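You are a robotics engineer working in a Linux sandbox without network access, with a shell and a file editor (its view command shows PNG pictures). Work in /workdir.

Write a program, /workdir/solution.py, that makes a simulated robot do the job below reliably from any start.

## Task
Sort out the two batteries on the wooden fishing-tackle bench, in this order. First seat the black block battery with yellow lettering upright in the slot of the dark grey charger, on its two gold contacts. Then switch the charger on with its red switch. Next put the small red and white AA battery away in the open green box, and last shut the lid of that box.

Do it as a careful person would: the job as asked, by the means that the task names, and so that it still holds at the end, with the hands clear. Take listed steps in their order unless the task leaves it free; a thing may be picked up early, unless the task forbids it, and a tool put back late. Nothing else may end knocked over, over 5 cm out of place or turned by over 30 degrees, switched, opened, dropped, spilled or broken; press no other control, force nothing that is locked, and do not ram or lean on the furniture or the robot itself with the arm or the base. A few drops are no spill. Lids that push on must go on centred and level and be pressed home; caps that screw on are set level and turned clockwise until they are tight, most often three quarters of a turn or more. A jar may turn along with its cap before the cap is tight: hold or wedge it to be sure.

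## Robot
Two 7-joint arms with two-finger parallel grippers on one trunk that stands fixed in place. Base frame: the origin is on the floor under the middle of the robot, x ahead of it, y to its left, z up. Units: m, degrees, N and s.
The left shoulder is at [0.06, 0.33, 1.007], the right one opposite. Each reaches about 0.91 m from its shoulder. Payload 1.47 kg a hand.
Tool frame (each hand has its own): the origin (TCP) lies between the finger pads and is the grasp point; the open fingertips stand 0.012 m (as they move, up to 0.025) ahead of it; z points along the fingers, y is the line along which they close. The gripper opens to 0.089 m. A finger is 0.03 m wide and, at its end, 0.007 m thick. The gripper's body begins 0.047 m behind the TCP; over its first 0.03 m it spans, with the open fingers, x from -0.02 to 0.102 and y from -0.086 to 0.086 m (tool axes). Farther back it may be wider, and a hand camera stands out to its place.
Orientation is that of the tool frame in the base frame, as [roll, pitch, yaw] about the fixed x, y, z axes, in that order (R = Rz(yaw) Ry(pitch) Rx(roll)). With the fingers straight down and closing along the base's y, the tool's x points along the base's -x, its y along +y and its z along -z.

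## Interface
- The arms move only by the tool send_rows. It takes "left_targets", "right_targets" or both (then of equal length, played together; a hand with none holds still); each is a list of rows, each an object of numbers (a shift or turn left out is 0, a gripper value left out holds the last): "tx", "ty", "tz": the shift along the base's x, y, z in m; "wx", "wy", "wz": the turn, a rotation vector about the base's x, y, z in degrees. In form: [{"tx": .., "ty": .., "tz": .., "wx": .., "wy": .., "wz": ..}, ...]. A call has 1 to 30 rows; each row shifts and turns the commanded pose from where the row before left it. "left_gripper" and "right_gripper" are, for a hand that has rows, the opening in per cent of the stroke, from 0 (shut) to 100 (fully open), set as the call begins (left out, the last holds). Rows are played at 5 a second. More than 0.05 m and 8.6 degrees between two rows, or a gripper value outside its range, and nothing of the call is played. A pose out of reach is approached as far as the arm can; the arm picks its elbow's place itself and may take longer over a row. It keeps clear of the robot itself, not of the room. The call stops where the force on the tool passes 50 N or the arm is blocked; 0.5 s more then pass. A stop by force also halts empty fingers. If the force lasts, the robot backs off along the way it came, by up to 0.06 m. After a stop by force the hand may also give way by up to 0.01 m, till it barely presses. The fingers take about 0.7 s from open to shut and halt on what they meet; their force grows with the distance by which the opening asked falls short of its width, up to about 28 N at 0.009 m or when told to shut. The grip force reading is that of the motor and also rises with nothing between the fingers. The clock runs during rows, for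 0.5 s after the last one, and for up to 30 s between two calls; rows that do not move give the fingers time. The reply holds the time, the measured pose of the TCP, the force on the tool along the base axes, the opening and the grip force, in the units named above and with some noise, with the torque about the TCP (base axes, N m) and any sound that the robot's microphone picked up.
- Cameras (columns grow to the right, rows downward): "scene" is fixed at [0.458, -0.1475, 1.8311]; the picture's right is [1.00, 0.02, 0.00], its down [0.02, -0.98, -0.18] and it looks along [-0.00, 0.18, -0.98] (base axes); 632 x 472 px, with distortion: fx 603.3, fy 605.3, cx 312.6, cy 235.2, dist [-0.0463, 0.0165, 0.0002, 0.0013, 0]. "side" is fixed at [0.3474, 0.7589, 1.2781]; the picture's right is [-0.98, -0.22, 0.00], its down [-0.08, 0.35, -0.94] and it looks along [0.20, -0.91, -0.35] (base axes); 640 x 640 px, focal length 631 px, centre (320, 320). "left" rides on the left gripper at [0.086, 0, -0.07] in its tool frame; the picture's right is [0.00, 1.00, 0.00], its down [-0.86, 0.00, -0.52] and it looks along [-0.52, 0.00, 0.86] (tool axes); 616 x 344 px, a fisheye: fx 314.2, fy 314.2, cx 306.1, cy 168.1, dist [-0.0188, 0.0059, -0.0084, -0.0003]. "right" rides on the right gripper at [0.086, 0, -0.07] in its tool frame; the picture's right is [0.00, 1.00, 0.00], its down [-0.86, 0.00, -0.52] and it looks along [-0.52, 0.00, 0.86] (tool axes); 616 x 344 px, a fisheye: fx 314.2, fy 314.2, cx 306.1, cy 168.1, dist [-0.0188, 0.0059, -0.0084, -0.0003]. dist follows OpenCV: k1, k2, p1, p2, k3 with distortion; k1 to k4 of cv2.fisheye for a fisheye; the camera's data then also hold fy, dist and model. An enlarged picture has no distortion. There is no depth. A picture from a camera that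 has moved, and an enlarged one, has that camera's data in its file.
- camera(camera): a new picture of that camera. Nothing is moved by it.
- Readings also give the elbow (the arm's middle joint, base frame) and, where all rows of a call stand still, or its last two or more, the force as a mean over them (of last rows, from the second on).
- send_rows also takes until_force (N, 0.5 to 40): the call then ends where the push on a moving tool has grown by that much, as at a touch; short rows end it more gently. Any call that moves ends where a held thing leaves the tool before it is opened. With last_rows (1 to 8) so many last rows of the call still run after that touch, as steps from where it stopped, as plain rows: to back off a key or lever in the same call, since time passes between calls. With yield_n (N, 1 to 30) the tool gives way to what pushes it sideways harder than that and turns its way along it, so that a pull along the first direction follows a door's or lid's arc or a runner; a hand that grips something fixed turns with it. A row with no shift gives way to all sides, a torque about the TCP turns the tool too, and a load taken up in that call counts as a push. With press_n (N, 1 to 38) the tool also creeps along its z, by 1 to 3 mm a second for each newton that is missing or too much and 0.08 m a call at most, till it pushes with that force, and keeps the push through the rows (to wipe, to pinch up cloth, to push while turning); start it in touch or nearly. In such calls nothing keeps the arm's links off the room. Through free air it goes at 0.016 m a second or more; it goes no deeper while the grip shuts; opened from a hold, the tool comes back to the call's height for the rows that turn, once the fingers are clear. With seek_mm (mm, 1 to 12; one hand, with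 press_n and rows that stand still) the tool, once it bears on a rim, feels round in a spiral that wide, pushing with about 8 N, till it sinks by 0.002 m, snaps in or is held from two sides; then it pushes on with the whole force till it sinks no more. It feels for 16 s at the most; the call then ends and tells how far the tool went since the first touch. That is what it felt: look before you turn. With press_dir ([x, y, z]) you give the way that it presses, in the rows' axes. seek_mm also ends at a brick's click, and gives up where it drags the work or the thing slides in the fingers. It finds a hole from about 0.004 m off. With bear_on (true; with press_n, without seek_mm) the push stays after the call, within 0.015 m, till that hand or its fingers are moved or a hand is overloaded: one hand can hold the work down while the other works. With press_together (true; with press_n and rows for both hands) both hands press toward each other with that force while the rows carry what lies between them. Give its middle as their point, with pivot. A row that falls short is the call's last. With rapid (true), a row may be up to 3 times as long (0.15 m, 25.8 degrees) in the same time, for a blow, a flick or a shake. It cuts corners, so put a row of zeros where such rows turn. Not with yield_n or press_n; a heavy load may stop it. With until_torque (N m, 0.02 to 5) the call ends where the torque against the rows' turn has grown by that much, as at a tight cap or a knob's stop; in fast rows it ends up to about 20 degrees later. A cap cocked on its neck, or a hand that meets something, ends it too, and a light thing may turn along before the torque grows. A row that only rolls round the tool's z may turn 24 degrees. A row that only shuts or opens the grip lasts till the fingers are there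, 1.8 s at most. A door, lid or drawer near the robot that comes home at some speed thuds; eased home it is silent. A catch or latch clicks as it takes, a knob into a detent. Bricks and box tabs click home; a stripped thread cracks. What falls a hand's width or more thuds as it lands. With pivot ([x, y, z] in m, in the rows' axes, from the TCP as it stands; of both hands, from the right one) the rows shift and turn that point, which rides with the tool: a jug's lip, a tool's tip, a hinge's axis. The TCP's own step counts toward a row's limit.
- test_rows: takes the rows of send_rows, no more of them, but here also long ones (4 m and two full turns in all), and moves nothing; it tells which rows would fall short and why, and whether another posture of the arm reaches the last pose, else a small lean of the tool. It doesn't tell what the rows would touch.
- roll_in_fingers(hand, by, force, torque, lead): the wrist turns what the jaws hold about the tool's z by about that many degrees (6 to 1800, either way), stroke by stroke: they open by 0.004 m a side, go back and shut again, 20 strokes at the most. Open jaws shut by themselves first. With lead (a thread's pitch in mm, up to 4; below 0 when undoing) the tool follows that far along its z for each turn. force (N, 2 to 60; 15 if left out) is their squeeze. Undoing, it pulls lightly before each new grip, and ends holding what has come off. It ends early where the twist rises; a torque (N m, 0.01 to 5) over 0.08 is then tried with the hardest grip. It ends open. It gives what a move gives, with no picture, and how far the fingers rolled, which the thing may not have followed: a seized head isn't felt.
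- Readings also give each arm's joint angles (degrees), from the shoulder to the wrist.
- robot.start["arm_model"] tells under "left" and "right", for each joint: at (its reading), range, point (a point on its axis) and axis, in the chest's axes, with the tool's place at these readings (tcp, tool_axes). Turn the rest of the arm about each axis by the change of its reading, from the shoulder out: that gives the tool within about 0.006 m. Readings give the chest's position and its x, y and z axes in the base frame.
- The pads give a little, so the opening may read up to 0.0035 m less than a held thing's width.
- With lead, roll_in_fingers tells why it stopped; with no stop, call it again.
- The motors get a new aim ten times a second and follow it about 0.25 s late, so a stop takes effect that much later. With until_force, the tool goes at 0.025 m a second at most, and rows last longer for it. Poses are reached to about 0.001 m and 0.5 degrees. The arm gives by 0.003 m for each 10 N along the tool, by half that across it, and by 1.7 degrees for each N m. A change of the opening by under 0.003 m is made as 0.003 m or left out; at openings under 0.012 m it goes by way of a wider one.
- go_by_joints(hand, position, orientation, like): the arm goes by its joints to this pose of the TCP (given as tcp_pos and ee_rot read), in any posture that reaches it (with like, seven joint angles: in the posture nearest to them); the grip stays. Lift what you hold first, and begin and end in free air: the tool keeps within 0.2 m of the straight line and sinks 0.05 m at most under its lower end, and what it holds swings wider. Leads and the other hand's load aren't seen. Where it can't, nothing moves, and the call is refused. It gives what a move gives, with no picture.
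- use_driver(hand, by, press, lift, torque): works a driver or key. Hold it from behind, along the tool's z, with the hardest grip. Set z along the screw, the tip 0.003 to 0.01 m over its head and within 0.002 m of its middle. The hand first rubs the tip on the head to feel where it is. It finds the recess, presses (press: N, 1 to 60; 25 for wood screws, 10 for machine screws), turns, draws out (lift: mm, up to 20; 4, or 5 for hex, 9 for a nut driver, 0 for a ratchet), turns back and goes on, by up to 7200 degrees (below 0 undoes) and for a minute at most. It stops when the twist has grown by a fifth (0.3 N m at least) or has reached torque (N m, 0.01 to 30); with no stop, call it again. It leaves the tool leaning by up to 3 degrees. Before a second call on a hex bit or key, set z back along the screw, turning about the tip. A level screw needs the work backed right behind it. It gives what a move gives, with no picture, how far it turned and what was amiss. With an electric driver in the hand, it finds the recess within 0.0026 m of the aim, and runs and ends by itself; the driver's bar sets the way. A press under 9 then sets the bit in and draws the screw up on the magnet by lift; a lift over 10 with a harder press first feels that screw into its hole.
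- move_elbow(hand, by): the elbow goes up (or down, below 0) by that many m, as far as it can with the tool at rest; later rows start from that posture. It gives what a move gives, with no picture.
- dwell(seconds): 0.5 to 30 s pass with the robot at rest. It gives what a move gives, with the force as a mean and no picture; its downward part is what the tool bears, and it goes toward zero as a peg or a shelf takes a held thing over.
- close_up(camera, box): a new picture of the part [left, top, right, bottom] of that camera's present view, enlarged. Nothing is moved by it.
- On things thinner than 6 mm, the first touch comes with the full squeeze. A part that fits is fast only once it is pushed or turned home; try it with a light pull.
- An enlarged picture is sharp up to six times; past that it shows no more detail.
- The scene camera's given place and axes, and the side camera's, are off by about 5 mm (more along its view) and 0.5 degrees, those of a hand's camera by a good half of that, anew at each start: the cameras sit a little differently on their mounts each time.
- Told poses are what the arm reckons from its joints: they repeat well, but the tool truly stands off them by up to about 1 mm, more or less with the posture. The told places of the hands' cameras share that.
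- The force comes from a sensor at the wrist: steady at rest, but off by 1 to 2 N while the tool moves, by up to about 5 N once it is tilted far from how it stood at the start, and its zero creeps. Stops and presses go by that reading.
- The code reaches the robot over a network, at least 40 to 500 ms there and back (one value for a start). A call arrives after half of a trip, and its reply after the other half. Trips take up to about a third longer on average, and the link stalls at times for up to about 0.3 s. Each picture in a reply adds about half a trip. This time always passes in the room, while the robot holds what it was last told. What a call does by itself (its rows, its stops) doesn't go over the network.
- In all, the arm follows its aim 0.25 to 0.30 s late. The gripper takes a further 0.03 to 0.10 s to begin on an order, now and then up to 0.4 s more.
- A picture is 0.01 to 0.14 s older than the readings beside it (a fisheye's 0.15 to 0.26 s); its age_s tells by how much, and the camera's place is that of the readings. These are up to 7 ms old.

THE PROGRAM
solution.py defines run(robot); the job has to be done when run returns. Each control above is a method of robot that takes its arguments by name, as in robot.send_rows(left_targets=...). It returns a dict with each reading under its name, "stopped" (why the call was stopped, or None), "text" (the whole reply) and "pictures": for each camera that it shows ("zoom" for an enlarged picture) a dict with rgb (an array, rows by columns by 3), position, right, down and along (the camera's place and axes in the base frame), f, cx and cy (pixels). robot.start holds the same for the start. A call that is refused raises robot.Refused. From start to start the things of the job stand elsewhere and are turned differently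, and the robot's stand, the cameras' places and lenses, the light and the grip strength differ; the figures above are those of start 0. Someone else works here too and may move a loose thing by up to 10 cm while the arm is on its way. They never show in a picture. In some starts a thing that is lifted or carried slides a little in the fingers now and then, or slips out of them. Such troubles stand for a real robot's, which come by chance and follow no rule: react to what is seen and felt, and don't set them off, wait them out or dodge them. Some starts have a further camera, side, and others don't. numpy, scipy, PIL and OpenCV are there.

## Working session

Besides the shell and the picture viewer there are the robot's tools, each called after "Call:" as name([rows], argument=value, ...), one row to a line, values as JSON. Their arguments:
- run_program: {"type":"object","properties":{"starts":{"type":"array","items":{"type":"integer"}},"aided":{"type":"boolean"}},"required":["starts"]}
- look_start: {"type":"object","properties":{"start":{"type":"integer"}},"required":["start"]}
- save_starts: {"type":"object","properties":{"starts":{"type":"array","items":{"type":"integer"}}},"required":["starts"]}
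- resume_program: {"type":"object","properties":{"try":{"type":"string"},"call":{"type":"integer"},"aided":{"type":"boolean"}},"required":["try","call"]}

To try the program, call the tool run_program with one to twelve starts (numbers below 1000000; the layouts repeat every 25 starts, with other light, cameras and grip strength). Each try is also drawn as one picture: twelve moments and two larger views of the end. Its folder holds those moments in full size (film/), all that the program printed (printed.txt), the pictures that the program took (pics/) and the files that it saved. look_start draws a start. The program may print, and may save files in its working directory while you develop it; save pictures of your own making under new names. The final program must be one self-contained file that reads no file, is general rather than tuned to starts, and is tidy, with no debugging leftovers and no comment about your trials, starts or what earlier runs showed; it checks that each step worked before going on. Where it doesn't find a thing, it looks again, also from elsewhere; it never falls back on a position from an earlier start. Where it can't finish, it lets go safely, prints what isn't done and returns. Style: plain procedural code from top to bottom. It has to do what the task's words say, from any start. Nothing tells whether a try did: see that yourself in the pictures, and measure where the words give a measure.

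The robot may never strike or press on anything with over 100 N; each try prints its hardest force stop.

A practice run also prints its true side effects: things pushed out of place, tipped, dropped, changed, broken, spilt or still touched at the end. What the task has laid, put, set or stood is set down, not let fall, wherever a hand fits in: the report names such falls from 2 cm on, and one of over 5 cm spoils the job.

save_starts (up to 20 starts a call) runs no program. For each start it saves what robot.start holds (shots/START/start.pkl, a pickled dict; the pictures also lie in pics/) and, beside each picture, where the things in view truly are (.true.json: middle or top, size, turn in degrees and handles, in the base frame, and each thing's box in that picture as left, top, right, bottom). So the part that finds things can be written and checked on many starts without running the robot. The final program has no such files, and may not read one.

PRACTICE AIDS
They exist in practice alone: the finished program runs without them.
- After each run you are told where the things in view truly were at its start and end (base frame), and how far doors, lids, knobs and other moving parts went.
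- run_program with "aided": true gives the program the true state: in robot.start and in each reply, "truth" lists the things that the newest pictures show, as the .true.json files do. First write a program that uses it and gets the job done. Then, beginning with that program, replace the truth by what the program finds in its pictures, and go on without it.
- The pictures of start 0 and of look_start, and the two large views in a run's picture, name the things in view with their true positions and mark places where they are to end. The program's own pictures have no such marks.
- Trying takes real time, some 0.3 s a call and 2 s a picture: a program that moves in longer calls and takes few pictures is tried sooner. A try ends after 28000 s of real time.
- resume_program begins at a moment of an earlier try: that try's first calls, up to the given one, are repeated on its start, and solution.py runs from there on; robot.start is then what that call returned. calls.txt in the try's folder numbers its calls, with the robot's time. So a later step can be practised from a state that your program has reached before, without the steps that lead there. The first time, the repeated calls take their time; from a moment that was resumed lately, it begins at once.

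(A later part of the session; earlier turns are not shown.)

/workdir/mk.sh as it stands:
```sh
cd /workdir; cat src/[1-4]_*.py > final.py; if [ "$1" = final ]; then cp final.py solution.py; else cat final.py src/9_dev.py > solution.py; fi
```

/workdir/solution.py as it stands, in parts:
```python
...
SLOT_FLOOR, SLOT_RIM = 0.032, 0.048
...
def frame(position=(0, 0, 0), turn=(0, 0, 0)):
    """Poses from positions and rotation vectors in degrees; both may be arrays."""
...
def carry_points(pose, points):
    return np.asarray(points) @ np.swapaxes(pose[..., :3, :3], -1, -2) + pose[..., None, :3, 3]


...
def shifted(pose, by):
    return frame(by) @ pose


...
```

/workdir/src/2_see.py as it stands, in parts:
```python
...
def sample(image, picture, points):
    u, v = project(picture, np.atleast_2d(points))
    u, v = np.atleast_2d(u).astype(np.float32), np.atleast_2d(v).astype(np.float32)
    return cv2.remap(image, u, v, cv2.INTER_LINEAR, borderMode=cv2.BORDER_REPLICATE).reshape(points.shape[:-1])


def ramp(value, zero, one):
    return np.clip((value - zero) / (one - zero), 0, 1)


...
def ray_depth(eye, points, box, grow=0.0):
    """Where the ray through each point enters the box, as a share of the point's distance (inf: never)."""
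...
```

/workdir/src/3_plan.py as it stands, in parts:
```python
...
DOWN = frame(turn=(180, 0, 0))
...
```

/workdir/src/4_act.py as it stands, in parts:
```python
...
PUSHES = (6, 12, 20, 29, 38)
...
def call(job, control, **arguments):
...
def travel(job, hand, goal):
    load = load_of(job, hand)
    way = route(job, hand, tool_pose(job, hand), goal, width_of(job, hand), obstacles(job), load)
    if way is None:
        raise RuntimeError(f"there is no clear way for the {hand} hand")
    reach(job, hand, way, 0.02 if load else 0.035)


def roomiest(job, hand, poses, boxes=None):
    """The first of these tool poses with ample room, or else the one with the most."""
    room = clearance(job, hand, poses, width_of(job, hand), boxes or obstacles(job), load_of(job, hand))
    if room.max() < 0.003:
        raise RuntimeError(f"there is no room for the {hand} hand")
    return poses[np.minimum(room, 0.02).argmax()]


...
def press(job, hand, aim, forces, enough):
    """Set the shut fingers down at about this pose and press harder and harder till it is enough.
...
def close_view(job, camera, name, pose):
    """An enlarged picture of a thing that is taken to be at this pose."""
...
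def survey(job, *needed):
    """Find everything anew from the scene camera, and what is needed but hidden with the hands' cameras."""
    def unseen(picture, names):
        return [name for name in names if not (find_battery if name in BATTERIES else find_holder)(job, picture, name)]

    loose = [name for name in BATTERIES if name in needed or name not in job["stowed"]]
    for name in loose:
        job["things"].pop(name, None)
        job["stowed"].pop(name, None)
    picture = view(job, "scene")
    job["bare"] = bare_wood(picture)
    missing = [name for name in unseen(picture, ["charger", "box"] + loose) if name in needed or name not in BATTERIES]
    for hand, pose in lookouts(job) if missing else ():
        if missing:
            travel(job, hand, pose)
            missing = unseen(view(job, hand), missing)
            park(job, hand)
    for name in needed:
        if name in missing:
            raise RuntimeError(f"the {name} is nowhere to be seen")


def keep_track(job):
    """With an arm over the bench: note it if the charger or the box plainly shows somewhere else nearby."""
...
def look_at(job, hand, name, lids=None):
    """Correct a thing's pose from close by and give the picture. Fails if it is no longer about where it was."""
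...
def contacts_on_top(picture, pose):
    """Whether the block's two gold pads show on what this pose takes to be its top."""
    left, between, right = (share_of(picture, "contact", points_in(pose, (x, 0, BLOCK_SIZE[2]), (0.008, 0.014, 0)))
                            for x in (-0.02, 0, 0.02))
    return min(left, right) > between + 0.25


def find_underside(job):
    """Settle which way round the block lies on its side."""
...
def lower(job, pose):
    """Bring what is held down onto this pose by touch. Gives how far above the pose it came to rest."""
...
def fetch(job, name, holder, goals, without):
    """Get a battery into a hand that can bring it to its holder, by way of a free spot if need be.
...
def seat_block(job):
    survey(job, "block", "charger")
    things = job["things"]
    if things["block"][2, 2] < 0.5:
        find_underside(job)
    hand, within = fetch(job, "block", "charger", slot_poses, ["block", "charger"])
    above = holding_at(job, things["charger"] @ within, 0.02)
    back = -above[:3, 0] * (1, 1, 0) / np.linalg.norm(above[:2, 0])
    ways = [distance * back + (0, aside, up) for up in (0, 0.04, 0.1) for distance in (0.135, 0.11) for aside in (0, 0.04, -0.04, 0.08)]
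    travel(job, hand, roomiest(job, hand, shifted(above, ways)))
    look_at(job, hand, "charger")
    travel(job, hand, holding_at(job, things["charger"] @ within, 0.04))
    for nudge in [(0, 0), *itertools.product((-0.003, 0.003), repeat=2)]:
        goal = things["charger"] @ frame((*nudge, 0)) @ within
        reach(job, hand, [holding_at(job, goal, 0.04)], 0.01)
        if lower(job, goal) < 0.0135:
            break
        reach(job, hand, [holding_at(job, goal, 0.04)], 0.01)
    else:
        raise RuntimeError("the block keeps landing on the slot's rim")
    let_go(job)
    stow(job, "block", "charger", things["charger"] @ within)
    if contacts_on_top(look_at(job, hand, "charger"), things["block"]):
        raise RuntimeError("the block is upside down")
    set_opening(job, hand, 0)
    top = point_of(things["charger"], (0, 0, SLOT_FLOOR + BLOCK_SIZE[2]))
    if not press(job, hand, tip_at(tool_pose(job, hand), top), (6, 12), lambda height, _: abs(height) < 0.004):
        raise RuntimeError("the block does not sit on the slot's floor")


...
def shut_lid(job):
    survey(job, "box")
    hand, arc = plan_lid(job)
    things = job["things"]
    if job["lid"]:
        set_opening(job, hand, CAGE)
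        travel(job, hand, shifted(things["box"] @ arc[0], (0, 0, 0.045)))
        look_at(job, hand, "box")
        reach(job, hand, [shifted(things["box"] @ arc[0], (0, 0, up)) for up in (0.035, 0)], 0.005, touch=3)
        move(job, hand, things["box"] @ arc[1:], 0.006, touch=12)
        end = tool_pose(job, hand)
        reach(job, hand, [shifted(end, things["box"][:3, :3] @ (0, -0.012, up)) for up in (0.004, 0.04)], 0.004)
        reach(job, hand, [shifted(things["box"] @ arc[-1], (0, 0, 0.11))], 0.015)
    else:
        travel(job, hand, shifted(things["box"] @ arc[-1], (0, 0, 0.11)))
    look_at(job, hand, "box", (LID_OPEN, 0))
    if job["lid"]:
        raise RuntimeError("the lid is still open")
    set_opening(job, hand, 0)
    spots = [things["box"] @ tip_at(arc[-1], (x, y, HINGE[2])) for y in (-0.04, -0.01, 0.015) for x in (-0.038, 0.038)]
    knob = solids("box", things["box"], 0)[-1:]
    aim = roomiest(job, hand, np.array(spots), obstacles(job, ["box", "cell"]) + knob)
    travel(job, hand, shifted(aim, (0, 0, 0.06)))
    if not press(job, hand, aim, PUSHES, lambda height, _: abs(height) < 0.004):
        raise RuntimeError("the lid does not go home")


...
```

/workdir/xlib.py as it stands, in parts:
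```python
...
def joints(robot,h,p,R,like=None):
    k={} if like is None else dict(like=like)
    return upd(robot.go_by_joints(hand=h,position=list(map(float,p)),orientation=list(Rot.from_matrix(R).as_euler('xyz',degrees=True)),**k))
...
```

Call:
run_program(starts=[128,132,134,135,138], aided=true)

```text
start 128: the program ran to its end; ended at 454 s after 214 calls; force stops 0; side effects: none; picture: runs/015_start128/film.png
truly, at the start (base frame, m): sounder battery middle [0.568, 0.013, 0.825], turned -83.0 degrees; battery charger bay top [0.77, 0.15, 0.832], turned -90.0 degrees; battery charger switch middle [0.708, 0.115, 0.835], turned to -10.0 degrees (shut -10.0, open 10.0); aa battery middle [0.403, 0.245, 0.807], turned -177.0 degrees; lure box middle [0.504, -0.196, 0.825], turned 11.0 degrees; lure box lid middle [0.49, -0.126, 0.92], turned to 100.0 degrees (shut 0.0, open 100.0); oil lantern middle [0.64, -0.38, 0.977], turned -90.0 degrees; oil lantern globe middle [0.638, -0.38, 0.929], slid to -0.0 (shut 0.0, open 0.04); spoon lure middle [0.495, 0.297, 0.811], turned -90.0 degrees; oil lantern wick dial middle [0.571, -0.38, 0.832], turned to 0.0 degrees (shut 0.0, open 90.0); spoon lure middle [0.499, 0.346, 0.811], turned -77.0 degrees
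truly, at the end (base frame, m): sounder battery middle [0.768, 0.149, 0.857], turned -91.0 degrees; battery charger bay top [0.77, 0.15, 0.832], turned -90.0 degrees; battery charger switch middle [0.708, 0.115, 0.835], turned to 10.0 degrees (shut -10.0, open 10.0); aa battery middle [0.5, -0.211, 0.815], turned 100.0 degrees; lure box middle [0.504, -0.195, 0.825], turned 11.0 degrees; lure box lid middle [0.504, -0.196, 0.857], turned to -0.0 degrees (shut 0.0, open 100.0); spoon lure middle [0.499, 0.346, 0.811], turned -77.0 degrees; wobbler lure middle [0.513, 0.395, 0.816], turned -86.0 degrees; wobbler lure middle [0.503, 0.437, 0.816], turned -79.0 degrees; spoon lure middle [0.495, 0.297, 0.811], turned -90.0 degrees; lure tray middle [0.51, 0.38, 0.812], turned -90.0 degrees; wobbler lure middle [0.504, 0.475, 0.816], turned -85.0 degrees; oil lantern middle [0.64, -0.38, 0.977], turned -90.0 degrees; oil lantern globe middle [0.638, -0.38, 0.929], slid to -0.0 (shut 0.0, open 0.04); oil lantern wick dial middle [0.571, -0.38, 0.832], turned to 0.0 degrees (shut 0.0, open 90.0)
truly, parts that move: battery charger switch turns from -10 (shut) to 10 (open) degrees: -10 at the start, -10 to 10 on the way, 10 at the end; lure box lid turns from 0 (shut) to 100 (open) degrees: 100 at the start, -0 to 100 on the way, -0 at the end; oil lantern globe slides from 0 (shut) to 40 (open) mm: -0 at the start, -0 to -0 on the way, -0 at the end; oil lantern wick dial turns from 0 (shut) to 90 (open) degrees: 0 at the start, 0 to 0 on the way, 0 at the end; tackle bench sixth drawer slides from 0 (shut) to 394 (open) mm: 0 at the start, 0 to 0 on the way, 0 at the end; kitchen scale tare button slides from 0 (shut) to 2 (open) mm: -0 at the start, -0 to -0 on the way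, -0 at the end; tackle bench seventh drawer slides from 0 (shut) to 394 (open) mm: 0 at the start, 0 to 0 on the way, 0 at the end; dynamo lamp crank turns from 0 (shut) to 360 (open) degrees: 0 at the start, 0 to 0 on the way, 0 at the end
TIPPED top towards [ 0.52 -0.86  0.  ] at [0.49 0.19]
seat the block battery in the charger: the charger is not where it was
seat the block battery in the charger: the left hand was held up: stopped in row 18 (left hand): the held thin
seat the block battery in the charger: the block is not between the fingers
All done.
cpu 92

start 132: the program ran to its end; ended at 476 s after 196 calls; force stops 0; side effects: none; picture: runs/015_start132/film.png
truly, at the start (base frame, m): sounder battery middle [0.566, 0.071, 0.825], turned 57.0 degrees; battery charger bay top [0.77, 0.15, 0.832], turned -90.0 degrees; battery charger switch middle [0.708, 0.115, 0.835], turned to -10.0 degrees (shut -10.0, open 10.0); aa battery middle [0.646, 0.297, 0.807], turned 64.0 degrees; lure box middle [0.488, -0.137, 0.825], turned -134.0 degrees; lure box lid middle [0.54, -0.187, 0.92], turned to 100.0 degrees (shut 0.0, open 100.0); spoon lure middle [0.495, 0.297, 0.811], turned -90.0 degrees; spoon lure middle [0.499, 0.346, 0.811], turned -77.0 degrees; oil lantern middle [0.64, -0.38, 0.977], turned -90.0 degrees; lure tray middle [0.51, 0.38, 0.812], turned -90.0 degrees; wobbler lure middle [0.513, 0.395, 0.816], turned -86.0 degrees; oil lantern globe middle [0.638, -0.38, 0.929], slid to -0.0 (shut 0.0, open 0.04)
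truly, at the end (base frame, m): sounder battery middle [0.772, 0.15, 0.857], turned 90.0 degrees; battery charger bay top [0.77, 0.15, 0.832], turned -90.0 degrees; battery charger switch middle [0.708, 0.115, 0.835], turned to 10.0 degrees (shut -10.0, open 10.0); aa battery middle [0.47, -0.127, 0.815], turned 152.0 degrees; lure box middle [0.488, -0.137, 0.825], turned -134.0 degrees; lure box lid middle [0.488, -0.137, 0.857], turned to -0.0 degrees (shut 0.0, open 100.0); spoon lure middle [0.499, 0.346, 0.811], turned -77.0 degrees; wobbler lure middle [0.513, 0.395, 0.816], turned -86.0 degrees; wobbler lure middle [0.503, 0.437, 0.816], turned -79.0 degrees; spoon lure middle [0.495, 0.297, 0.811], turned -90.0 degrees; lure tray middle [0.51, 0.38, 0.812], turned -90.0 degrees; wobbler lure middle [0.504, 0.475, 0.816], turned -85.0 degrees; oil lantern middle [0.64, -0.38, 0.977], turned -90.0 degrees; oil lantern globe middle [0.638, -0.38, 0.929], slid to -0.0 (shut 0.0, open 0.04); oil lantern wick dial middle [0.571, -0.38, 0.832], turned to 0.0 degrees (shut 0.0, open 90.0)
truly, parts that move: battery charger switch turns from -10 (shut) to 10 (open) degrees: -10 at the start, -10 to 10 on the way, 10 at the end; lure box lid turns from 0 (shut) to 100 (open) degrees: 100 at the start, -0 to 100 on the way, -0 at the end; oil lantern globe slides from 0 (shut) to 40 (open) mm: -0 at the start, -0 to -0 on the way, -0 at the end; oil lantern wick dial turns from 0 (shut) to 90 (open) degrees: 0 at the start, 0 to 0 on the way, 0 at the end; tackle bench sixth drawer slides from 0 (shut) to 394 (open) mm: 0 at the start, 0 to 0 on the way, 0 at the end; kitchen scale tare button slides from 0 (shut) to 2 (open) mm: -0 at the start, -0 to -0 on the way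, -0 at the end; tackle bench seventh drawer slides from 0 (shut) to 394 (open) mm: 0 at the start, 0 to 0 on the way, 0 at the end; dynamo lamp crank turns from 0 (shut) to 360 (open) degrees: 0 at the start, 0 to 0 on the way, 0 at the end
TIPPED top towards [ 0.36 -0.93  0.  ] at [ 0.63 -0.01]
seat the block battery in the charger: the charger is not where it was
seat the block battery in the charger: the block is not where it was
All done.
cpu 89

start 134: the program ran to its end; ended at 344 s after 160 calls; force stops 0; side effects: none; picture: runs/015_start134/film.png
truly, at the start (base frame, m): sounder battery middle [0.606, 0.148, 0.825], turned 23.0 degrees; battery charger bay top [0.77, 0.15, 0.832], turned -90.0 degrees; battery charger switch middle [0.708, 0.115, 0.835], turned to -10.0 degrees (shut -10.0, open 10.0); aa battery middle [0.461, 0.19, 0.807], turned -165.0 degrees; lure box middle [0.487, -0.094, 0.825], turned 7.0 degrees; lure box lid middle [0.478, -0.023, 0.92], turned to 100.0 degrees (shut 0.0, open 100.0); spoon lure middle [0.495, 0.297, 0.811], turned -90.0 degrees; oil lantern middle [0.64, -0.38, 0.977], turned -90.0 degrees; oil lantern globe middle [0.638, -0.38, 0.929], slid to -0.0 (shut 0.0, open 0.04); spoon lure middle [0.499, 0.346, 0.811], turned -77.0 degrees; oil lantern wick dial middle [0.571, -0.38, 0.832], turned to 0.0 degrees (shut 0.0, open 90.0); lure tray middle [0.51, 0.38, 0.812], turned -90.0 degrees; wobbler lure middle [0.513, 0.395, 0.816], turned -86.0 degrees
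truly, at the end (base frame, m): sounder battery middle [0.771, 0.148, 0.857], turned 90.0 degrees; battery charger bay top [0.77, 0.15, 0.832], turned -90.0 degrees; battery charger switch middle [0.708, 0.115, 0.835], turned to 10.0 degrees (shut -10.0, open 10.0); aa battery middle [0.486, -0.111, 0.815], turned 97.0 degrees; lure box middle [0.487, -0.093, 0.825], turned 7.0 degrees; lure box lid middle [0.487, -0.094, 0.857], turned to -0.0 degrees (shut 0.0, open 100.0); spoon lure middle [0.499, 0.346, 0.811], turned -77.0 degrees; wobbler lure middle [0.513, 0.395, 0.816], turned -86.0 degrees; wobbler lure middle [0.503, 0.437, 0.816], turned -79.0 degrees; spoon lure middle [0.495, 0.297, 0.811], turned -90.0 degrees; lure tray middle [0.51, 0.38, 0.812], turned -90.0 degrees; wobbler lure middle [0.504, 0.475, 0.816], turned -85.0 degrees; oil lantern middle [0.64, -0.38, 0.977], turned -90.0 degrees; oil lantern globe middle [0.638, -0.38, 0.929], slid to -0.0 (shut 0.0, open 0.04); oil lantern wick dial middle [0.571, -0.38, 0.832], turned to 0.0 degrees (shut 0.0, open 90.0)
truly, parts that move: battery charger switch turns from -10 (shut) to 10 (open) degrees: -10 at the start, -10 to 10 on the way, 10 at the end; lure box lid turns from 0 (shut) to 100 (open) degrees: 100 at the start, -0 to 100 on the way, -0 at the end; oil lantern globe slides from 0 (shut) to 40 (open) mm: -0 at the start, -0 to -0 on the way, -0 at the end; oil lantern wick dial turns from 0 (shut) to 90 (open) degrees: 0 at the start, 0 to 0 on the way, 0 at the end; dynamo lamp crank turns from 0 (shut) to 360 (open) degrees: 0 at the start, 0 to 0 on the way, 0 at the end; kitchen scale tare button slides from 0 (shut) to 2 (open) mm: -0 at the start, -0 to -0 on the way, -0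 at the end; dynamo lamp switch turns from -10 (shut) to 10 (open) degrees: -10 at the start, -10 to -10 on the way, -10 at the end
TIPPED top towards [0.13 0.99 0.  ] at [ 0.64 -0.09]
seat the block battery in the charger: the charger is not where it was
All done.
cpu 38

start 135: the program ran to its end; ended at 358 s after 165 calls; force stops 0; side effects: none; picture: runs/015_start135/film.png
truly, at the start (base frame, m): sounder battery middle [0.592, 0.002, 0.825], turned -119.0 degrees; battery charger bay top [0.77, 0.15, 0.832], turned -90.0 degrees; battery charger switch middle [0.708, 0.115, 0.835], turned to -10.0 degrees (shut -10.0, open 10.0); aa battery middle [0.58, 0.181, 0.807], turned -152.0 degrees; lure box middle [0.572, -0.216, 0.825], turned -7.0 degrees; lure box lid middle [0.581, -0.145, 0.92], turned to 100.0 degrees (shut 0.0, open 100.0); spoon lure middle [0.495, 0.297, 0.811], turned -90.0 degrees; oil lantern middle [0.64, -0.38, 0.977], turned -90.0 degrees; oil lantern globe middle [0.638, -0.38, 0.929], slid to -0.0 (shut 0.0, open 0.04); spoon lure middle [0.499, 0.346, 0.811], turned -77.0 degrees; oil lantern wick dial middle [0.571, -0.38, 0.832], turned to 0.0 degrees (shut 0.0, open 90.0)
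truly, at the end (base frame, m): sounder battery middle [0.771, 0.15, 0.857], turned -91.0 degrees; battery charger bay top [0.77, 0.15, 0.832], turned -90.0 degrees; battery charger switch middle [0.708, 0.115, 0.835], turned to 10.0 degrees (shut -10.0, open 10.0); aa battery middle [0.564, -0.212, 0.815], turned -145.0 degrees; lure box middle [0.572, -0.216, 0.825], turned -7.0 degrees; lure box lid middle [0.572, -0.217, 0.857], turned to -0.0 degrees (shut 0.0, open 100.0); spoon lure middle [0.499, 0.346, 0.811], turned -77.0 degrees; wobbler lure middle [0.513, 0.395, 0.816], turned -86.0 degrees; wobbler lure middle [0.503, 0.437, 0.816], turned -79.0 degrees; spoon lure middle [0.495, 0.297, 0.811], turned -90.0 degrees; lure tray middle [0.51, 0.38, 0.812], turned -90.0 degrees; wobbler lure middle [0.504, 0.475, 0.816], turned -85.0 degrees; oil lantern middle [0.64, -0.38, 0.977], turned -90.0 degrees; oil lantern globe middle [0.638, -0.38, 0.929], slid to -0.0 (shut 0.0, open 0.04); oil lantern wick dial middle [0.571, -0.38, 0.832], turned to 0.0 degrees (shut 0.0, open 90.0)
truly, parts that move: battery charger switch turns from -10 (shut) to 10 (open) degrees: -10 at the start, -10 to 10 on the way, 10 at the end; lure box lid turns from 0 (shut) to 100 (open) degrees: 100 at the start, -0 to 100 on the way, -0 at the end; oil lantern globe slides from 0 (shut) to 40 (open) mm: -0 at the start, -0 to -0 on the way, -0 at the end; oil lantern wick dial turns from 0 (shut) to 90 (open) degrees: 0 at the start, 0 to 0 on the way, 0 at the end; tackle bench sixth drawer slides from 0 (shut) to 394 (open) mm: 0 at the start, 0 to 0 on the way, 0 at the end; kitchen scale tare button slides from 0 (shut) to 2 (open) mm: -0 at the start, -0 to -0 on the way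, -0 at the end; tackle bench seventh drawer slides from 0 (shut) to 394 (open) mm: 0 at the start, 0 to 0 on the way, 0 at the end; dynamo lamp crank turns from 0 (shut) to 360 (open) degrees: 0 at the start, 0 to 0 on the way, 0 at the end
tip: the right hand was held up: stopped in row 19 (right hand): the held thing left the tool; the commanded p
TIPPED top towards [-0.38 -0.93  0.  ] at [0.53 0.11]
seat the block battery in the charger: the block is not where it was
All done.
cpu 41

start 138: the program ran to its end; ended at 812 s after 308 calls; force stops 0; side effects: sounder battery was let fall 3 cm into its place; picture: runs/015_start138/film.png
truly, at the start (base frame, m): sounder battery middle [0.532, 0.058, 0.825], turned -85.0 degrees; battery charger bay top [0.77, 0.15, 0.832], turned -90.0 degrees; battery charger switch middle [0.708, 0.115, 0.835], turned to -10.0 degrees (shut -10.0, open 10.0); aa battery middle [0.647, 0.334, 0.807], turned 16.0 degrees; lure box middle [0.454, -0.187, 0.825], turned -20.0 degrees; lure box lid middle [0.478, -0.119, 0.92], turned to 100.0 degrees (shut 0.0, open 100.0); spoon lure middle [0.495, 0.297, 0.811], turned -90.0 degrees; spoon lure middle [0.499, 0.346, 0.811], turned -77.0 degrees; oil lantern middle [0.64, -0.38, 0.977], turned -90.0 degrees; wobbler lure middle [0.513, 0.395, 0.816], turned -86.0 degrees; oil lantern globe middle [0.638, -0.38, 0.929], slid to -0.0 (shut 0.0, open 0.04); lure tray middle [0.51, 0.38, 0.812], turned -90.0 degrees; wobbler lure middle [0.503, 0.437, 0.816], turned -79.0 degrees
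truly, at the end (base frame, m): sounder battery middle [0.723, 0.129, 0.869], turned 92.0 degrees; battery charger bay top [0.77, 0.15, 0.832], turned -90.0 degrees; battery charger switch middle [0.708, 0.115, 0.835], turned to 10.0 degrees (shut -10.0, open 10.0); aa battery middle [0.647, 0.334, 0.807], turned 16.0 degrees; lure box middle [0.454, -0.187, 0.825], turned -20.0 degrees; lure box lid middle [0.478, -0.119, 0.92], turned to 100.0 degrees (shut 0.0, open 100.0); spoon lure middle [0.499, 0.346, 0.811], turned -77.0 degrees; wobbler lure middle [0.513, 0.395, 0.816], turned -86.0 degrees; wobbler lure middle [0.503, 0.437, 0.816], turned -79.0 degrees; spoon lure middle [0.495, 0.297, 0.811], turned -90.0 degrees; lure tray middle [0.51, 0.38, 0.812], turned -90.0 degrees; wobbler lure middle [0.504, 0.475, 0.816], turned -85.0 degrees; oil lantern middle [0.64, -0.38, 0.977], turned -90.0 degrees; oil lantern globe middle [0.638, -0.38, 0.929], slid to -0.0 (shut 0.0, open 0.04); oil lantern wick dial middle [0.571, -0.38, 0.832], turned to 0.0 degrees (shut 0.0, open 90.0)
truly, parts that move: battery charger switch turns from -10 (shut) to 10 (open) degrees: -10 at the start, -10 to 10 on the way, 10 at the end; lure box lid turns from 0 (shut) to 100 (open) degrees: 100 at the start, 100 to 100 on the way, 100 at the end; oil lantern globe slides from 0 (shut) to 40 (open) mm: -0 at the start, -0 to -0 on the way, -0 at the end; oil lantern wick dial turns from 0 (shut) to 90 (open) degrees: 0 at the start, 0 to 0 on the way, 0 at the end; tackle bench sixth drawer slides from 0 (shut) to 394 (open) mm: 0 at the start, 0 to 0 on the way, 0 at the end; kitchen scale tare button slides from 0 (shut) to 2 (open) mm: -0 at the start, -0 to -0 on the way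, -0 at the end; tackle bench seventh drawer slides from 0 (shut) to 394 (open) mm: 0 at the start, 0 to 0 on the way, 0 at the end; dynamo lamp crank turns from 0 (shut) to 360 (open) degrees: 0 at the start, 0 to 0 on the way, 0 at the end
tip: the left hand was held up: stopped in row 8 (left hand): the held thing left the tool; the commanded pose
tip: the left hand was held up: stopped in row 8 (left hand): the held thing left the tool; the commanded pose
TIPPED top towards [-0.02  1.    0.  ] at [ 0.54 -0.07]
seat the block battery in the charger: the charger is not where it was
seat the block battery in the charger: the left hand was held up: stopped in row 8 (left hand): the held thing
seat the block battery in the charger: the left hand was held up: stopped in row 10 (left hand): the force on
seat the block battery in the charger: the block is not in the fingers as it should be
seat the block battery in the charger: the block is not in the fingers as it should be
seat the block battery in the charger: the block is not in the fingers as it should be
seat the block battery in the charger: the block is not in the fingers as it should be
seat the block battery in the charger: the block is not in the fingers as it should be
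seat the block battery in the charger: the block is not in the fingers as it should be
seat the block battery in the charger: the block is not in the fingers as it should be
Not done: seat the block battery in the charger; switch the charger on; put the AA battery in the box; shut th
cpu 444
```

```bash
cd /workdir; sed -n '/TIPPED/,$p' runs/015_start138/log.txt | head -48 | cut -c1-190; for s in 128 132 134; do grep -B3 -A3 "charger is not" runs/015_start$s/log.txt | cut -c1-150; done
```

```text
TIPPED top towards [-0.02  1.    0.  ] at [ 0.54 -0.07]
[72] look r block 0.96 err [ -0.4 -23.3] -0.1 
[72] contacts False [0.0, 0.0, 0.0]
[73] take block right final room 0.021 w 0.07 slant 0 [  0.54  -0.03   0.83 -25.    -0.38  90.88] -> [  0.76   0.15   0.87  -1.03 -64.99  -0.91] err [ -0.4 -23.3] -0.1
[76] look r block 0.97 err [ -1.  -22.7] -0.2 
[78] look r block 0.93 err [ -0.5 -23. ] 0.3 
[80] look r block 0.83 err [ -0.7 -22.2] -1.1 
[83] HELD off [ 0.2 -3.2 -1. ] tilt 90
[83] lifted t=169.3 25.5
[85] look r charger 0.99 err [1.5 1.3] 0.1 
[90]    r [0.7649, 0.1517, 0.8764] F [0.4, -0.4, -1.2] w 0.0698   TOUCH t=184.3 
[90] lower 0.002
[93] look r charger 0.38 err [-0.3  1.6] 0.2 
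Setback while trying to seat the block battery in the charger: the charger is not where it was
[98] find scene charger () [0.61] err [-2.4  0.9] -0.9 lid 100.0
[102] find scene block [0.47, 0.58, 0.56] 0.99 err [-6.4 -0.1] -0.9 ['block']
[103] take block left STAGE room 0.011 w 0.07 slant 0 [  0.76   0.15   0.88  -0.37 -25.    -0.86] -> [  0.54   0.03   0.84   4.34 -24.62  10.  ] err [-6.4 -0.1] -0.9
[106] look l charger 0.98 err [ 0.2 -0.4] 0.3 
[108] look l charger 0.98 err [ 0.3 -0.9] 0.3 
[112] HELD off [ 4.3 -0.7 -0.9] tilt 1
[112] lifted t=250.0 25.7
[113]    l [0.6787, 0.1034, 0.9142] F [0.1, 0.9, 0.4] w 0.0  click SLIP in row 8  t=254.0 
Setback while trying to seat the block battery in the charger: the left hand was held up: stopped in row 8 (left hand): the held thing left the tool; the commanded pose is now the measured o
[114] HELD off [ 41.9  26.1 -26.1] tilt 18
[124] find scene block [0.47, 0.45, 0.53] 0.70 False []
[129] find right block [0.44, 0.38] 0.67 err [43.2 20.1] -10.1 ['block']
[130] take block left STAGE room 0.011 w 0.07 slant 0 [  0.76   0.15   0.88  -0.48 -25.    -1.11] -> [  0.54   0.03   0.84   4.34 -24.62  10.  ] err [43.2 20.1] -10.1
[133] look l charger 0.49 err [ 0.8 -0.5] 0.4 
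[135] look l charger 0.51 err [ 0.8 -0.9] 0.4 
[136]    l [0.7676, 0.1487, 0.8801] F [0.2, 0.8, 0.0] w 0.0886   TOUCH t=319.1 
Setback while trying to seat the block battery in the charger: the left hand was held up: stopped in row 10 (left hand): the force on the tool changed by as much as was asked; the commanded 
[144] find scene block [0.55, 0.51, 0.48] 0.69 False []
[149] find right block [0.45, 0.27] 0.66 err [44.3 20.2] -5.2 ['block']
[150] take block left STAGE room 0.011 w 0.07 slant 0 [  0.76   0.15   0.88  -0.5  -24.99  -1.15] -> [  0.54   0.03   0.84   4.34 -24.62  10.  ] err [44.3 20.2] -5.2
[153] look l charger 0.48 err [ 0.5 -0.7] 0.3 
[155] look l charger 0.48 err [ 0.4 -0.6] 0.3 
Setback while trying to seat the block battery in the charger: the block is not in the fingers as it should be
[158] HELD off [-47.4 -20.   12. ] tilt 17
[168] find scene block [0.45, 0.59, 0.48] 0.70 False []
[173] find right block [0.53, 0.39] 0.65 err [44.5 20.2] -4.2 ['block']
[174] take block left STAGE room 0.011 w 0.07 slant 0 [  0.76   0.15   0.88  -0.5  -24.99  -1.15] -> [  0.54   0.03   0.84   4.34 -24.62  10.  ] err [44.5 20.2] -4.2
[177] look l charger 0.48 err [ 0.8 -0.6] 0.3 
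[179] look l charger 0.48 err [ 0.5 -0.9] 0.2 
Setback while trying to seat the block battery in the charger: the block is not in the fingers as it should be
[182] HELD off [-47.6 -18.9  11.5] tilt 17
[192] find scene block [0.54, 0.49, 0.47] 0.70 False []
[197] find right block [0.43, 0.24] 0.67 err [44.1 20.1] -4.3 ['block']
[198] take block left STAGE room 0.011 w 0.07 slant 0 [  0.76   0.15   0.88  -0.56 -24.99  -1.27] -> [  0.54   0.03   0.84   4.34 -24.62  10.  ] err [44.1 20.1] -4.3
[58]    r [0.7608, 0.1533, 0.8707] F [-0.3, 0.3, 0.2] w 0.07   TOUCH t=125.6 
[58] lower -0.0037
[61] look r charger 0.38 err [-2.3  1. ] -0.0 
Setback while trying to seat the block battery in the charger: the charger is not where it was
[70] find scene block [0.56, 0.52, 0.48] 0.98 err [-0.7 -3.8] 0.5 ['block']
[71] take block left STAGE room 0.011 w 0.07 slant 0 [  0.76   0.15   0.88  -0.2  -25.    -0.46] -> [  0.54   0.03   0.84   4.34 -24.62  10.  ] err [-
[74] look l charger 0.67 err [ 1.4 -1.9] 1.4 
[55]    r [0.7646, 0.1475, 0.8739] F [-0.5, -0.7, 1.2] w 0.0698   TOUCH t=130.5 
[55] lower -0.0005
[58] look r charger 0.38 err [-1.2 -2.2] -0.1 
Setback while trying to seat the block battery in the charger: the charger is not where it was
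[63] find scene charger () [0.63] err [-2.   0.9] -0.3 lid 100.0
[67] find scene block [0.49, 0.52, 0.43] 0.91 err [-4.   2.9] -0.3 ['block']
[68] take block left STAGE room 0.011 w 0.07 slant 0 [  0.76   0.15   0.88  -0.12 -25.    -0.28] -> [  0.56   0.05   0.84 -23.49  -8.55 -70.  ] err [-
[48] HELD off [-0.3 -0.1  0.1] tilt 90
[48] lifted t=105.6 22.0
[51] look l charger 0.18 err [-1.5 11.5] 0.0 
Setback while trying to seat the block battery in the charger: the charger is not where it was
[58]    l [0.5751, 0.1505, 0.845] F [-1.1, -0.6, -1.4] w 0.0701   TOUCH t=127.9 
[58] lower 0.0002
[65] take block left final room 0.030 w 0.07 slant 0 [  0.58   0.15   0.84   0.15 -25.     0.33] -> [  0.77   0.15   0.88   0.06 -25.     0.13] err [0
```

View /workdir/runs/015_start138/film.png

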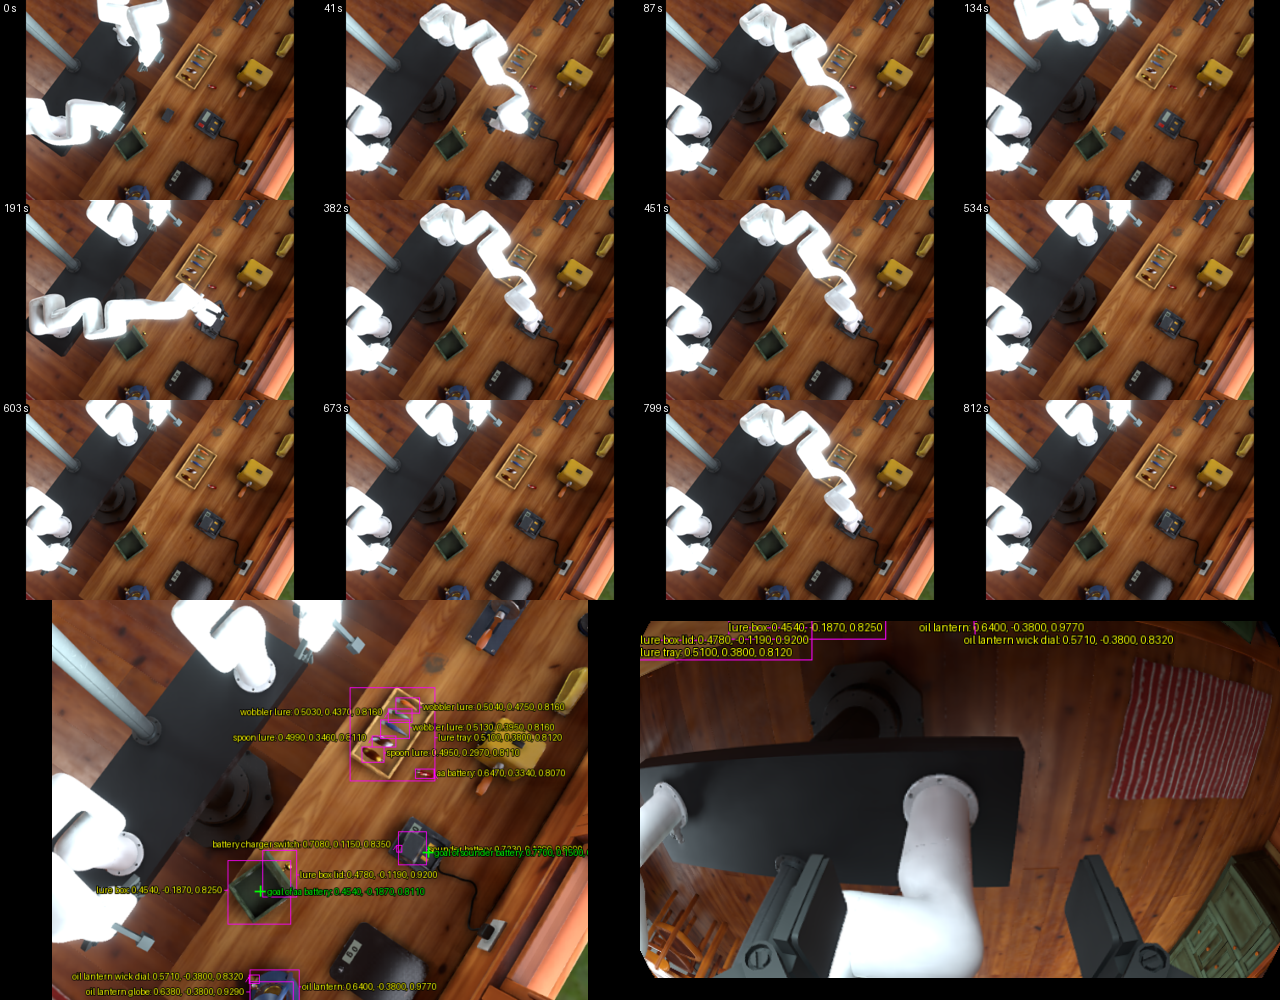

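```bash
cd /workdir; export OMP_NUM_THREADS=1 OPENBLAS_NUM_THREADS=1; python - <<'E'
def sub(f,a,b):
    s=open(f).read(); assert s.count(a)==1,(f,a); open(f,'w').write(s.replace(a,b))
sub('src/4_act.py','''    if contacts_on_top(look_at(job, hand, "charger"), things["block"]):''','''    if contacts_on_top(close_view(job, hand, "block", things["block"]), things["block"]):''')
sub('src/4_act.py','''    if not press(job, hand, aim, PUSHES, lambda height, _: abs(height) < 0.004):
        raise RuntimeError("the lid''','''    if not press(job, hand, aim, PUSHES, lambda height, _: abs(height) < 0.005):
        raise RuntimeError("the lid''')
E
sh mk.sh final; awk 'length>120{print FILENAME":"FNR": "length": "$0}' src/[1-4]_*.py; python - <<'E'
import ast,re,collections
s=open('/workdir/final.py').read(); t=ast.parse(s)
names=[n.name for n in t.body if isinstance(n,ast.FunctionDef)]
for n in t.body:
    if isinstance(n,ast.Assign):
        for x in ast.walk(n.targets[0]):
            if isinstance(x,ast.Name): names.append(x.id)
print('unused',[n for n in names if len(re.findall(r'\b'+n+r'\b',s))<2])
for f in t.body:
    if isinstance(f,ast.FunctionDef):
        st={x.id for x in ast.walk(f) if isinstance(x,ast.Name) and isinstance(x.ctx,ast.Store)}|{a.arg for a in f.args.args}
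        ld={x.id for x in ast.walk(f) if isinstance(x,ast.Name) and isinstance(x.ctx,ast.Load)}
        if st-ld-{'_'}: print(f.name,st-ld)
E
grep -h "take block" runs/01[023]_*/log.txt | grep final | sed 's/.*-> \[//; s/\].*//' | awk '{printf "%d\n",-$5+0.5}' | sort -n | uniq -c; grep -h "look . charger" runs/01[023]_*/log.txt | awk '{print $5}' | sort -n | head -12 | tr '\n' ' ';  grep -h "look . box" runs/01[023]_*/log.txt | awk '{print $5}' | sort -n | head -12 | tr '\n' ' '; grep -h "look . block" runs/01[023]_*/log.txt | awk '{print $5}' | sort -n | head -12 | tr '\n' ' '; grep -h "look . cell" runs/01[023]_*/log.txt | awk '{print $5}' | sort -n | head -12 | tr '\n' ' '
```

```text
src/2_see.py:143: 125:             step = sample(image, picture, carry_points(moves, inside)) - sample(image, picture, carry_points(moves, outside))
src/2_see.py:187: 127:         image *= ray_depth(picture["position"], grid.reshape(-1, 3), other, 0.003).reshape(image.shape) > (1e6 if alike else 1)
src/3_plan.py:123: 125:     cost = (joints[:, 4] / 100) ** 2 + (joints[:, 6] / 160) ** 2 + 3 * ramp(joints[:, 3], 72, 38) + ramp(joints[:, 5], 30, 8)
src/3_plan.py:296: 121:     """For a block on its side: a hand, its pose for seeing one of two faces, and the block's pose if that is its top."""
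src/3_plan.py:340: 128:     for offset, yaw, forward, sideways in itertools.product((-0.036, 0.036), (0, 180), (20, 10, 0, -10), (0, -15, 15, -30, 30)):
src/4_act.py:107: 122:         call(job, "go_by_joints", hand=hand, position=rest[:3, 3].tolist(), orientation=[180, 0, 0], like=joints.tolist())
src/4_act.py:489: 136:     ways = [distance * back + (0, aside, up) for up in (0, 0.04, 0.1) for distance in (0.135, 0.11) for aside in (0, 0.04, -0.04, 0.08)]
src/4_act.py:513: 127:     views = job["things"]["charger"] @ frame([(-0.09, y, z) for z in (0.13, 0.16, 0.2) for y in (0, 0.04)], (0, -30, 0)) @ DOWN
unused ['run', 'SLOT_RIM']
      1 0
      4 15
     27 25
     16 30
      6 35
      1 40
0.77 0.85 0.85 0.86 0.86 0.86 0.86 0.88 0.89 0.89 0.89 0.90 0.49 0.56 0.63 0.65 0.66 0.66 0.67 0.67 0.67 0.67 0.67 0.68 0.59 0.64 0.68 0.74 0.78 0.79 0.80 0.82 0.82 0.82 0.82 0.83 0.68 0.69 0.69 0.69 0.76 0.78 0.78 0.79 0.80 0.81 0.83 0.84 
```

```bash
cd /workdir; export OMP_NUM_THREADS=1 OPENBLAS_NUM_THREADS=1; python - <<'E'
def sub(f,a,b):
    s=open(f).read(); assert s.count(a)==1,(f,a); open(f,'w').write(s.replace(a,b))
S,P,A='src/2_see.py','src/3_plan.py','src/4_act.py'
sub(S,'''            step = sample(image, picture, carry_points(moves, inside)) - sample(image, picture, carry_points(moves, outside))
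            total += step @ weights
''','''            within, beyond = (sample(image, picture, carry_points(moves, side)) for side in (inside, outside))
            total += (within - beyond) @ weights
''')
sub(S,'''        image *= ray_depth(picture["position"], grid.reshape(-1, 3), other, 0.003).reshape(image.shape) > (1e6 if alike else 1)
''','''        depth = ray_depth(picture["position"], grid.reshape(-1, 3), other, 0.003).reshape(image.shape)
        image *= depth > (1e6 if alike else 1)
''')
sub(P,'''    cost = (joints[:, 4] / 100) ** 2 + (joints[:, 6] / 160) ** 2 + 3 * ramp(joints[:, 3], 72, 38) + ramp(joints[:, 5], 30, 8)
''','''    elbow, roll, bend, twist = joints[:, 3:].T
    cost = 3 * ramp(elbow, 72, 38) + (roll / 100) ** 2 + ramp(bend, 30, 8) + (twist / 160) ** 2
''')
sub(P,'''    """For a block on its side: a hand, its pose for seeing one of two faces, and the block's pose if that is its top."""''',
'''    """For a block on its side: a hand, its pose for seeing one face, and the block's pose if that is its top."""''')
sub(P,'''    for offset, yaw, forward, sideways in itertools.product((-0.036, 0.036), (0, 180), (20, 10, 0, -10), (0, -15, 15, -30, 30)):
''','''    holds = itertools.product((-0.036, 0.036), (0, 180), (20, 10, 0, -10), (0, -15, 15, -30, 30))
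    for offset, yaw, forward, sideways in holds:
''')
sub(A,'''        call(job, "go_by_joints", hand=hand, position=rest[:3, 3].tolist(), orientation=[180, 0, 0], like=joints.tolist())
''','''        call(job, "go_by_joints", hand=hand, position=rest[:3, 3].tolist(), orientation=[180, 0, 0],
             like=joints.tolist())
''')
sub(A,'''    ways = [distance * back + (0, aside, up) for up in (0, 0.04, 0.1) for distance in (0.135, 0.11) for aside in (0, 0.04, -0.04, 0.08)]
    travel(job, hand, roomiest(job, hand, shifted(above, ways)))
''','''    slot_in_view = [distance * back + (0, aside, up)
                    for up in (0, 0.04, 0.1) for distance in (0.135, 0.11) for aside in (0, 0.04, -0.04, 0.08)]
    travel(job, hand, roomiest(job, hand, shifted(above, slot_in_view)))
''')
sub(A,'''    views = job["things"]["charger"] @ frame([(-0.09, y, z) for z in (0.13, 0.16, 0.2) for y in (0, 0.04)], (0, -30, 0)) @ DOWN
    travel(job, hand, roomiest(job, hand, views))
''','''    views = frame([(-0.09, y, z) for z in (0.13, 0.16, 0.2) for y in (0, 0.04)], (0, -30, 0)) @ DOWN
    travel(job, hand, roomiest(job, hand, job["things"]["charger"] @ views))
''')
sub(A,'if lower(job, goal) < 0.0135:','if lower(job, goal) < SLOT_RIM - SLOT_FLOOR - 0.0025:')
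sub(A,'''    things = job["things"]
    if things["block"][2, 2] < 0.5:
        find_underside(job)
    hand, within = fetch(job, "block", "charger", slot_poses, ["block", "charger"])
''','''    hand, within = fetch(job, "block", "charger", slot_poses, ["block", "charger"])
    things = job["things"]
''')
sub(A,'''            raise RuntimeError(f"the {name} is nowhere to be seen")
''','''            raise RuntimeError(f"the {name} is nowhere to be seen")
    if "block" in needed and job["things"]["block"][2, 2] < 0.5:
        find_underside(job)
''')
E
sh mk.sh final; awk 'length>120' solution.py | wc -l; python -c "import solution"; wc -l solution.py; grep -n "#" solution.py
```

```text
0
1338 solution.py
28:# ---------------------------------------------------------------- geometry
126:# ---------------------------------------------------------------- seeing
318:# colour, height and radius of the patch that gives a thing away; how far off it may lie; the turns to try
378:# ---------------------------------------------------------------- planning
730:# ---------------------------------------------------------------- moving
860:# ---------------------------------------------------------------- looking
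1072:# ---------------------------------------------------------------- taking and leaving
1209:# ---------------------------------------------------------------- the four steps
```

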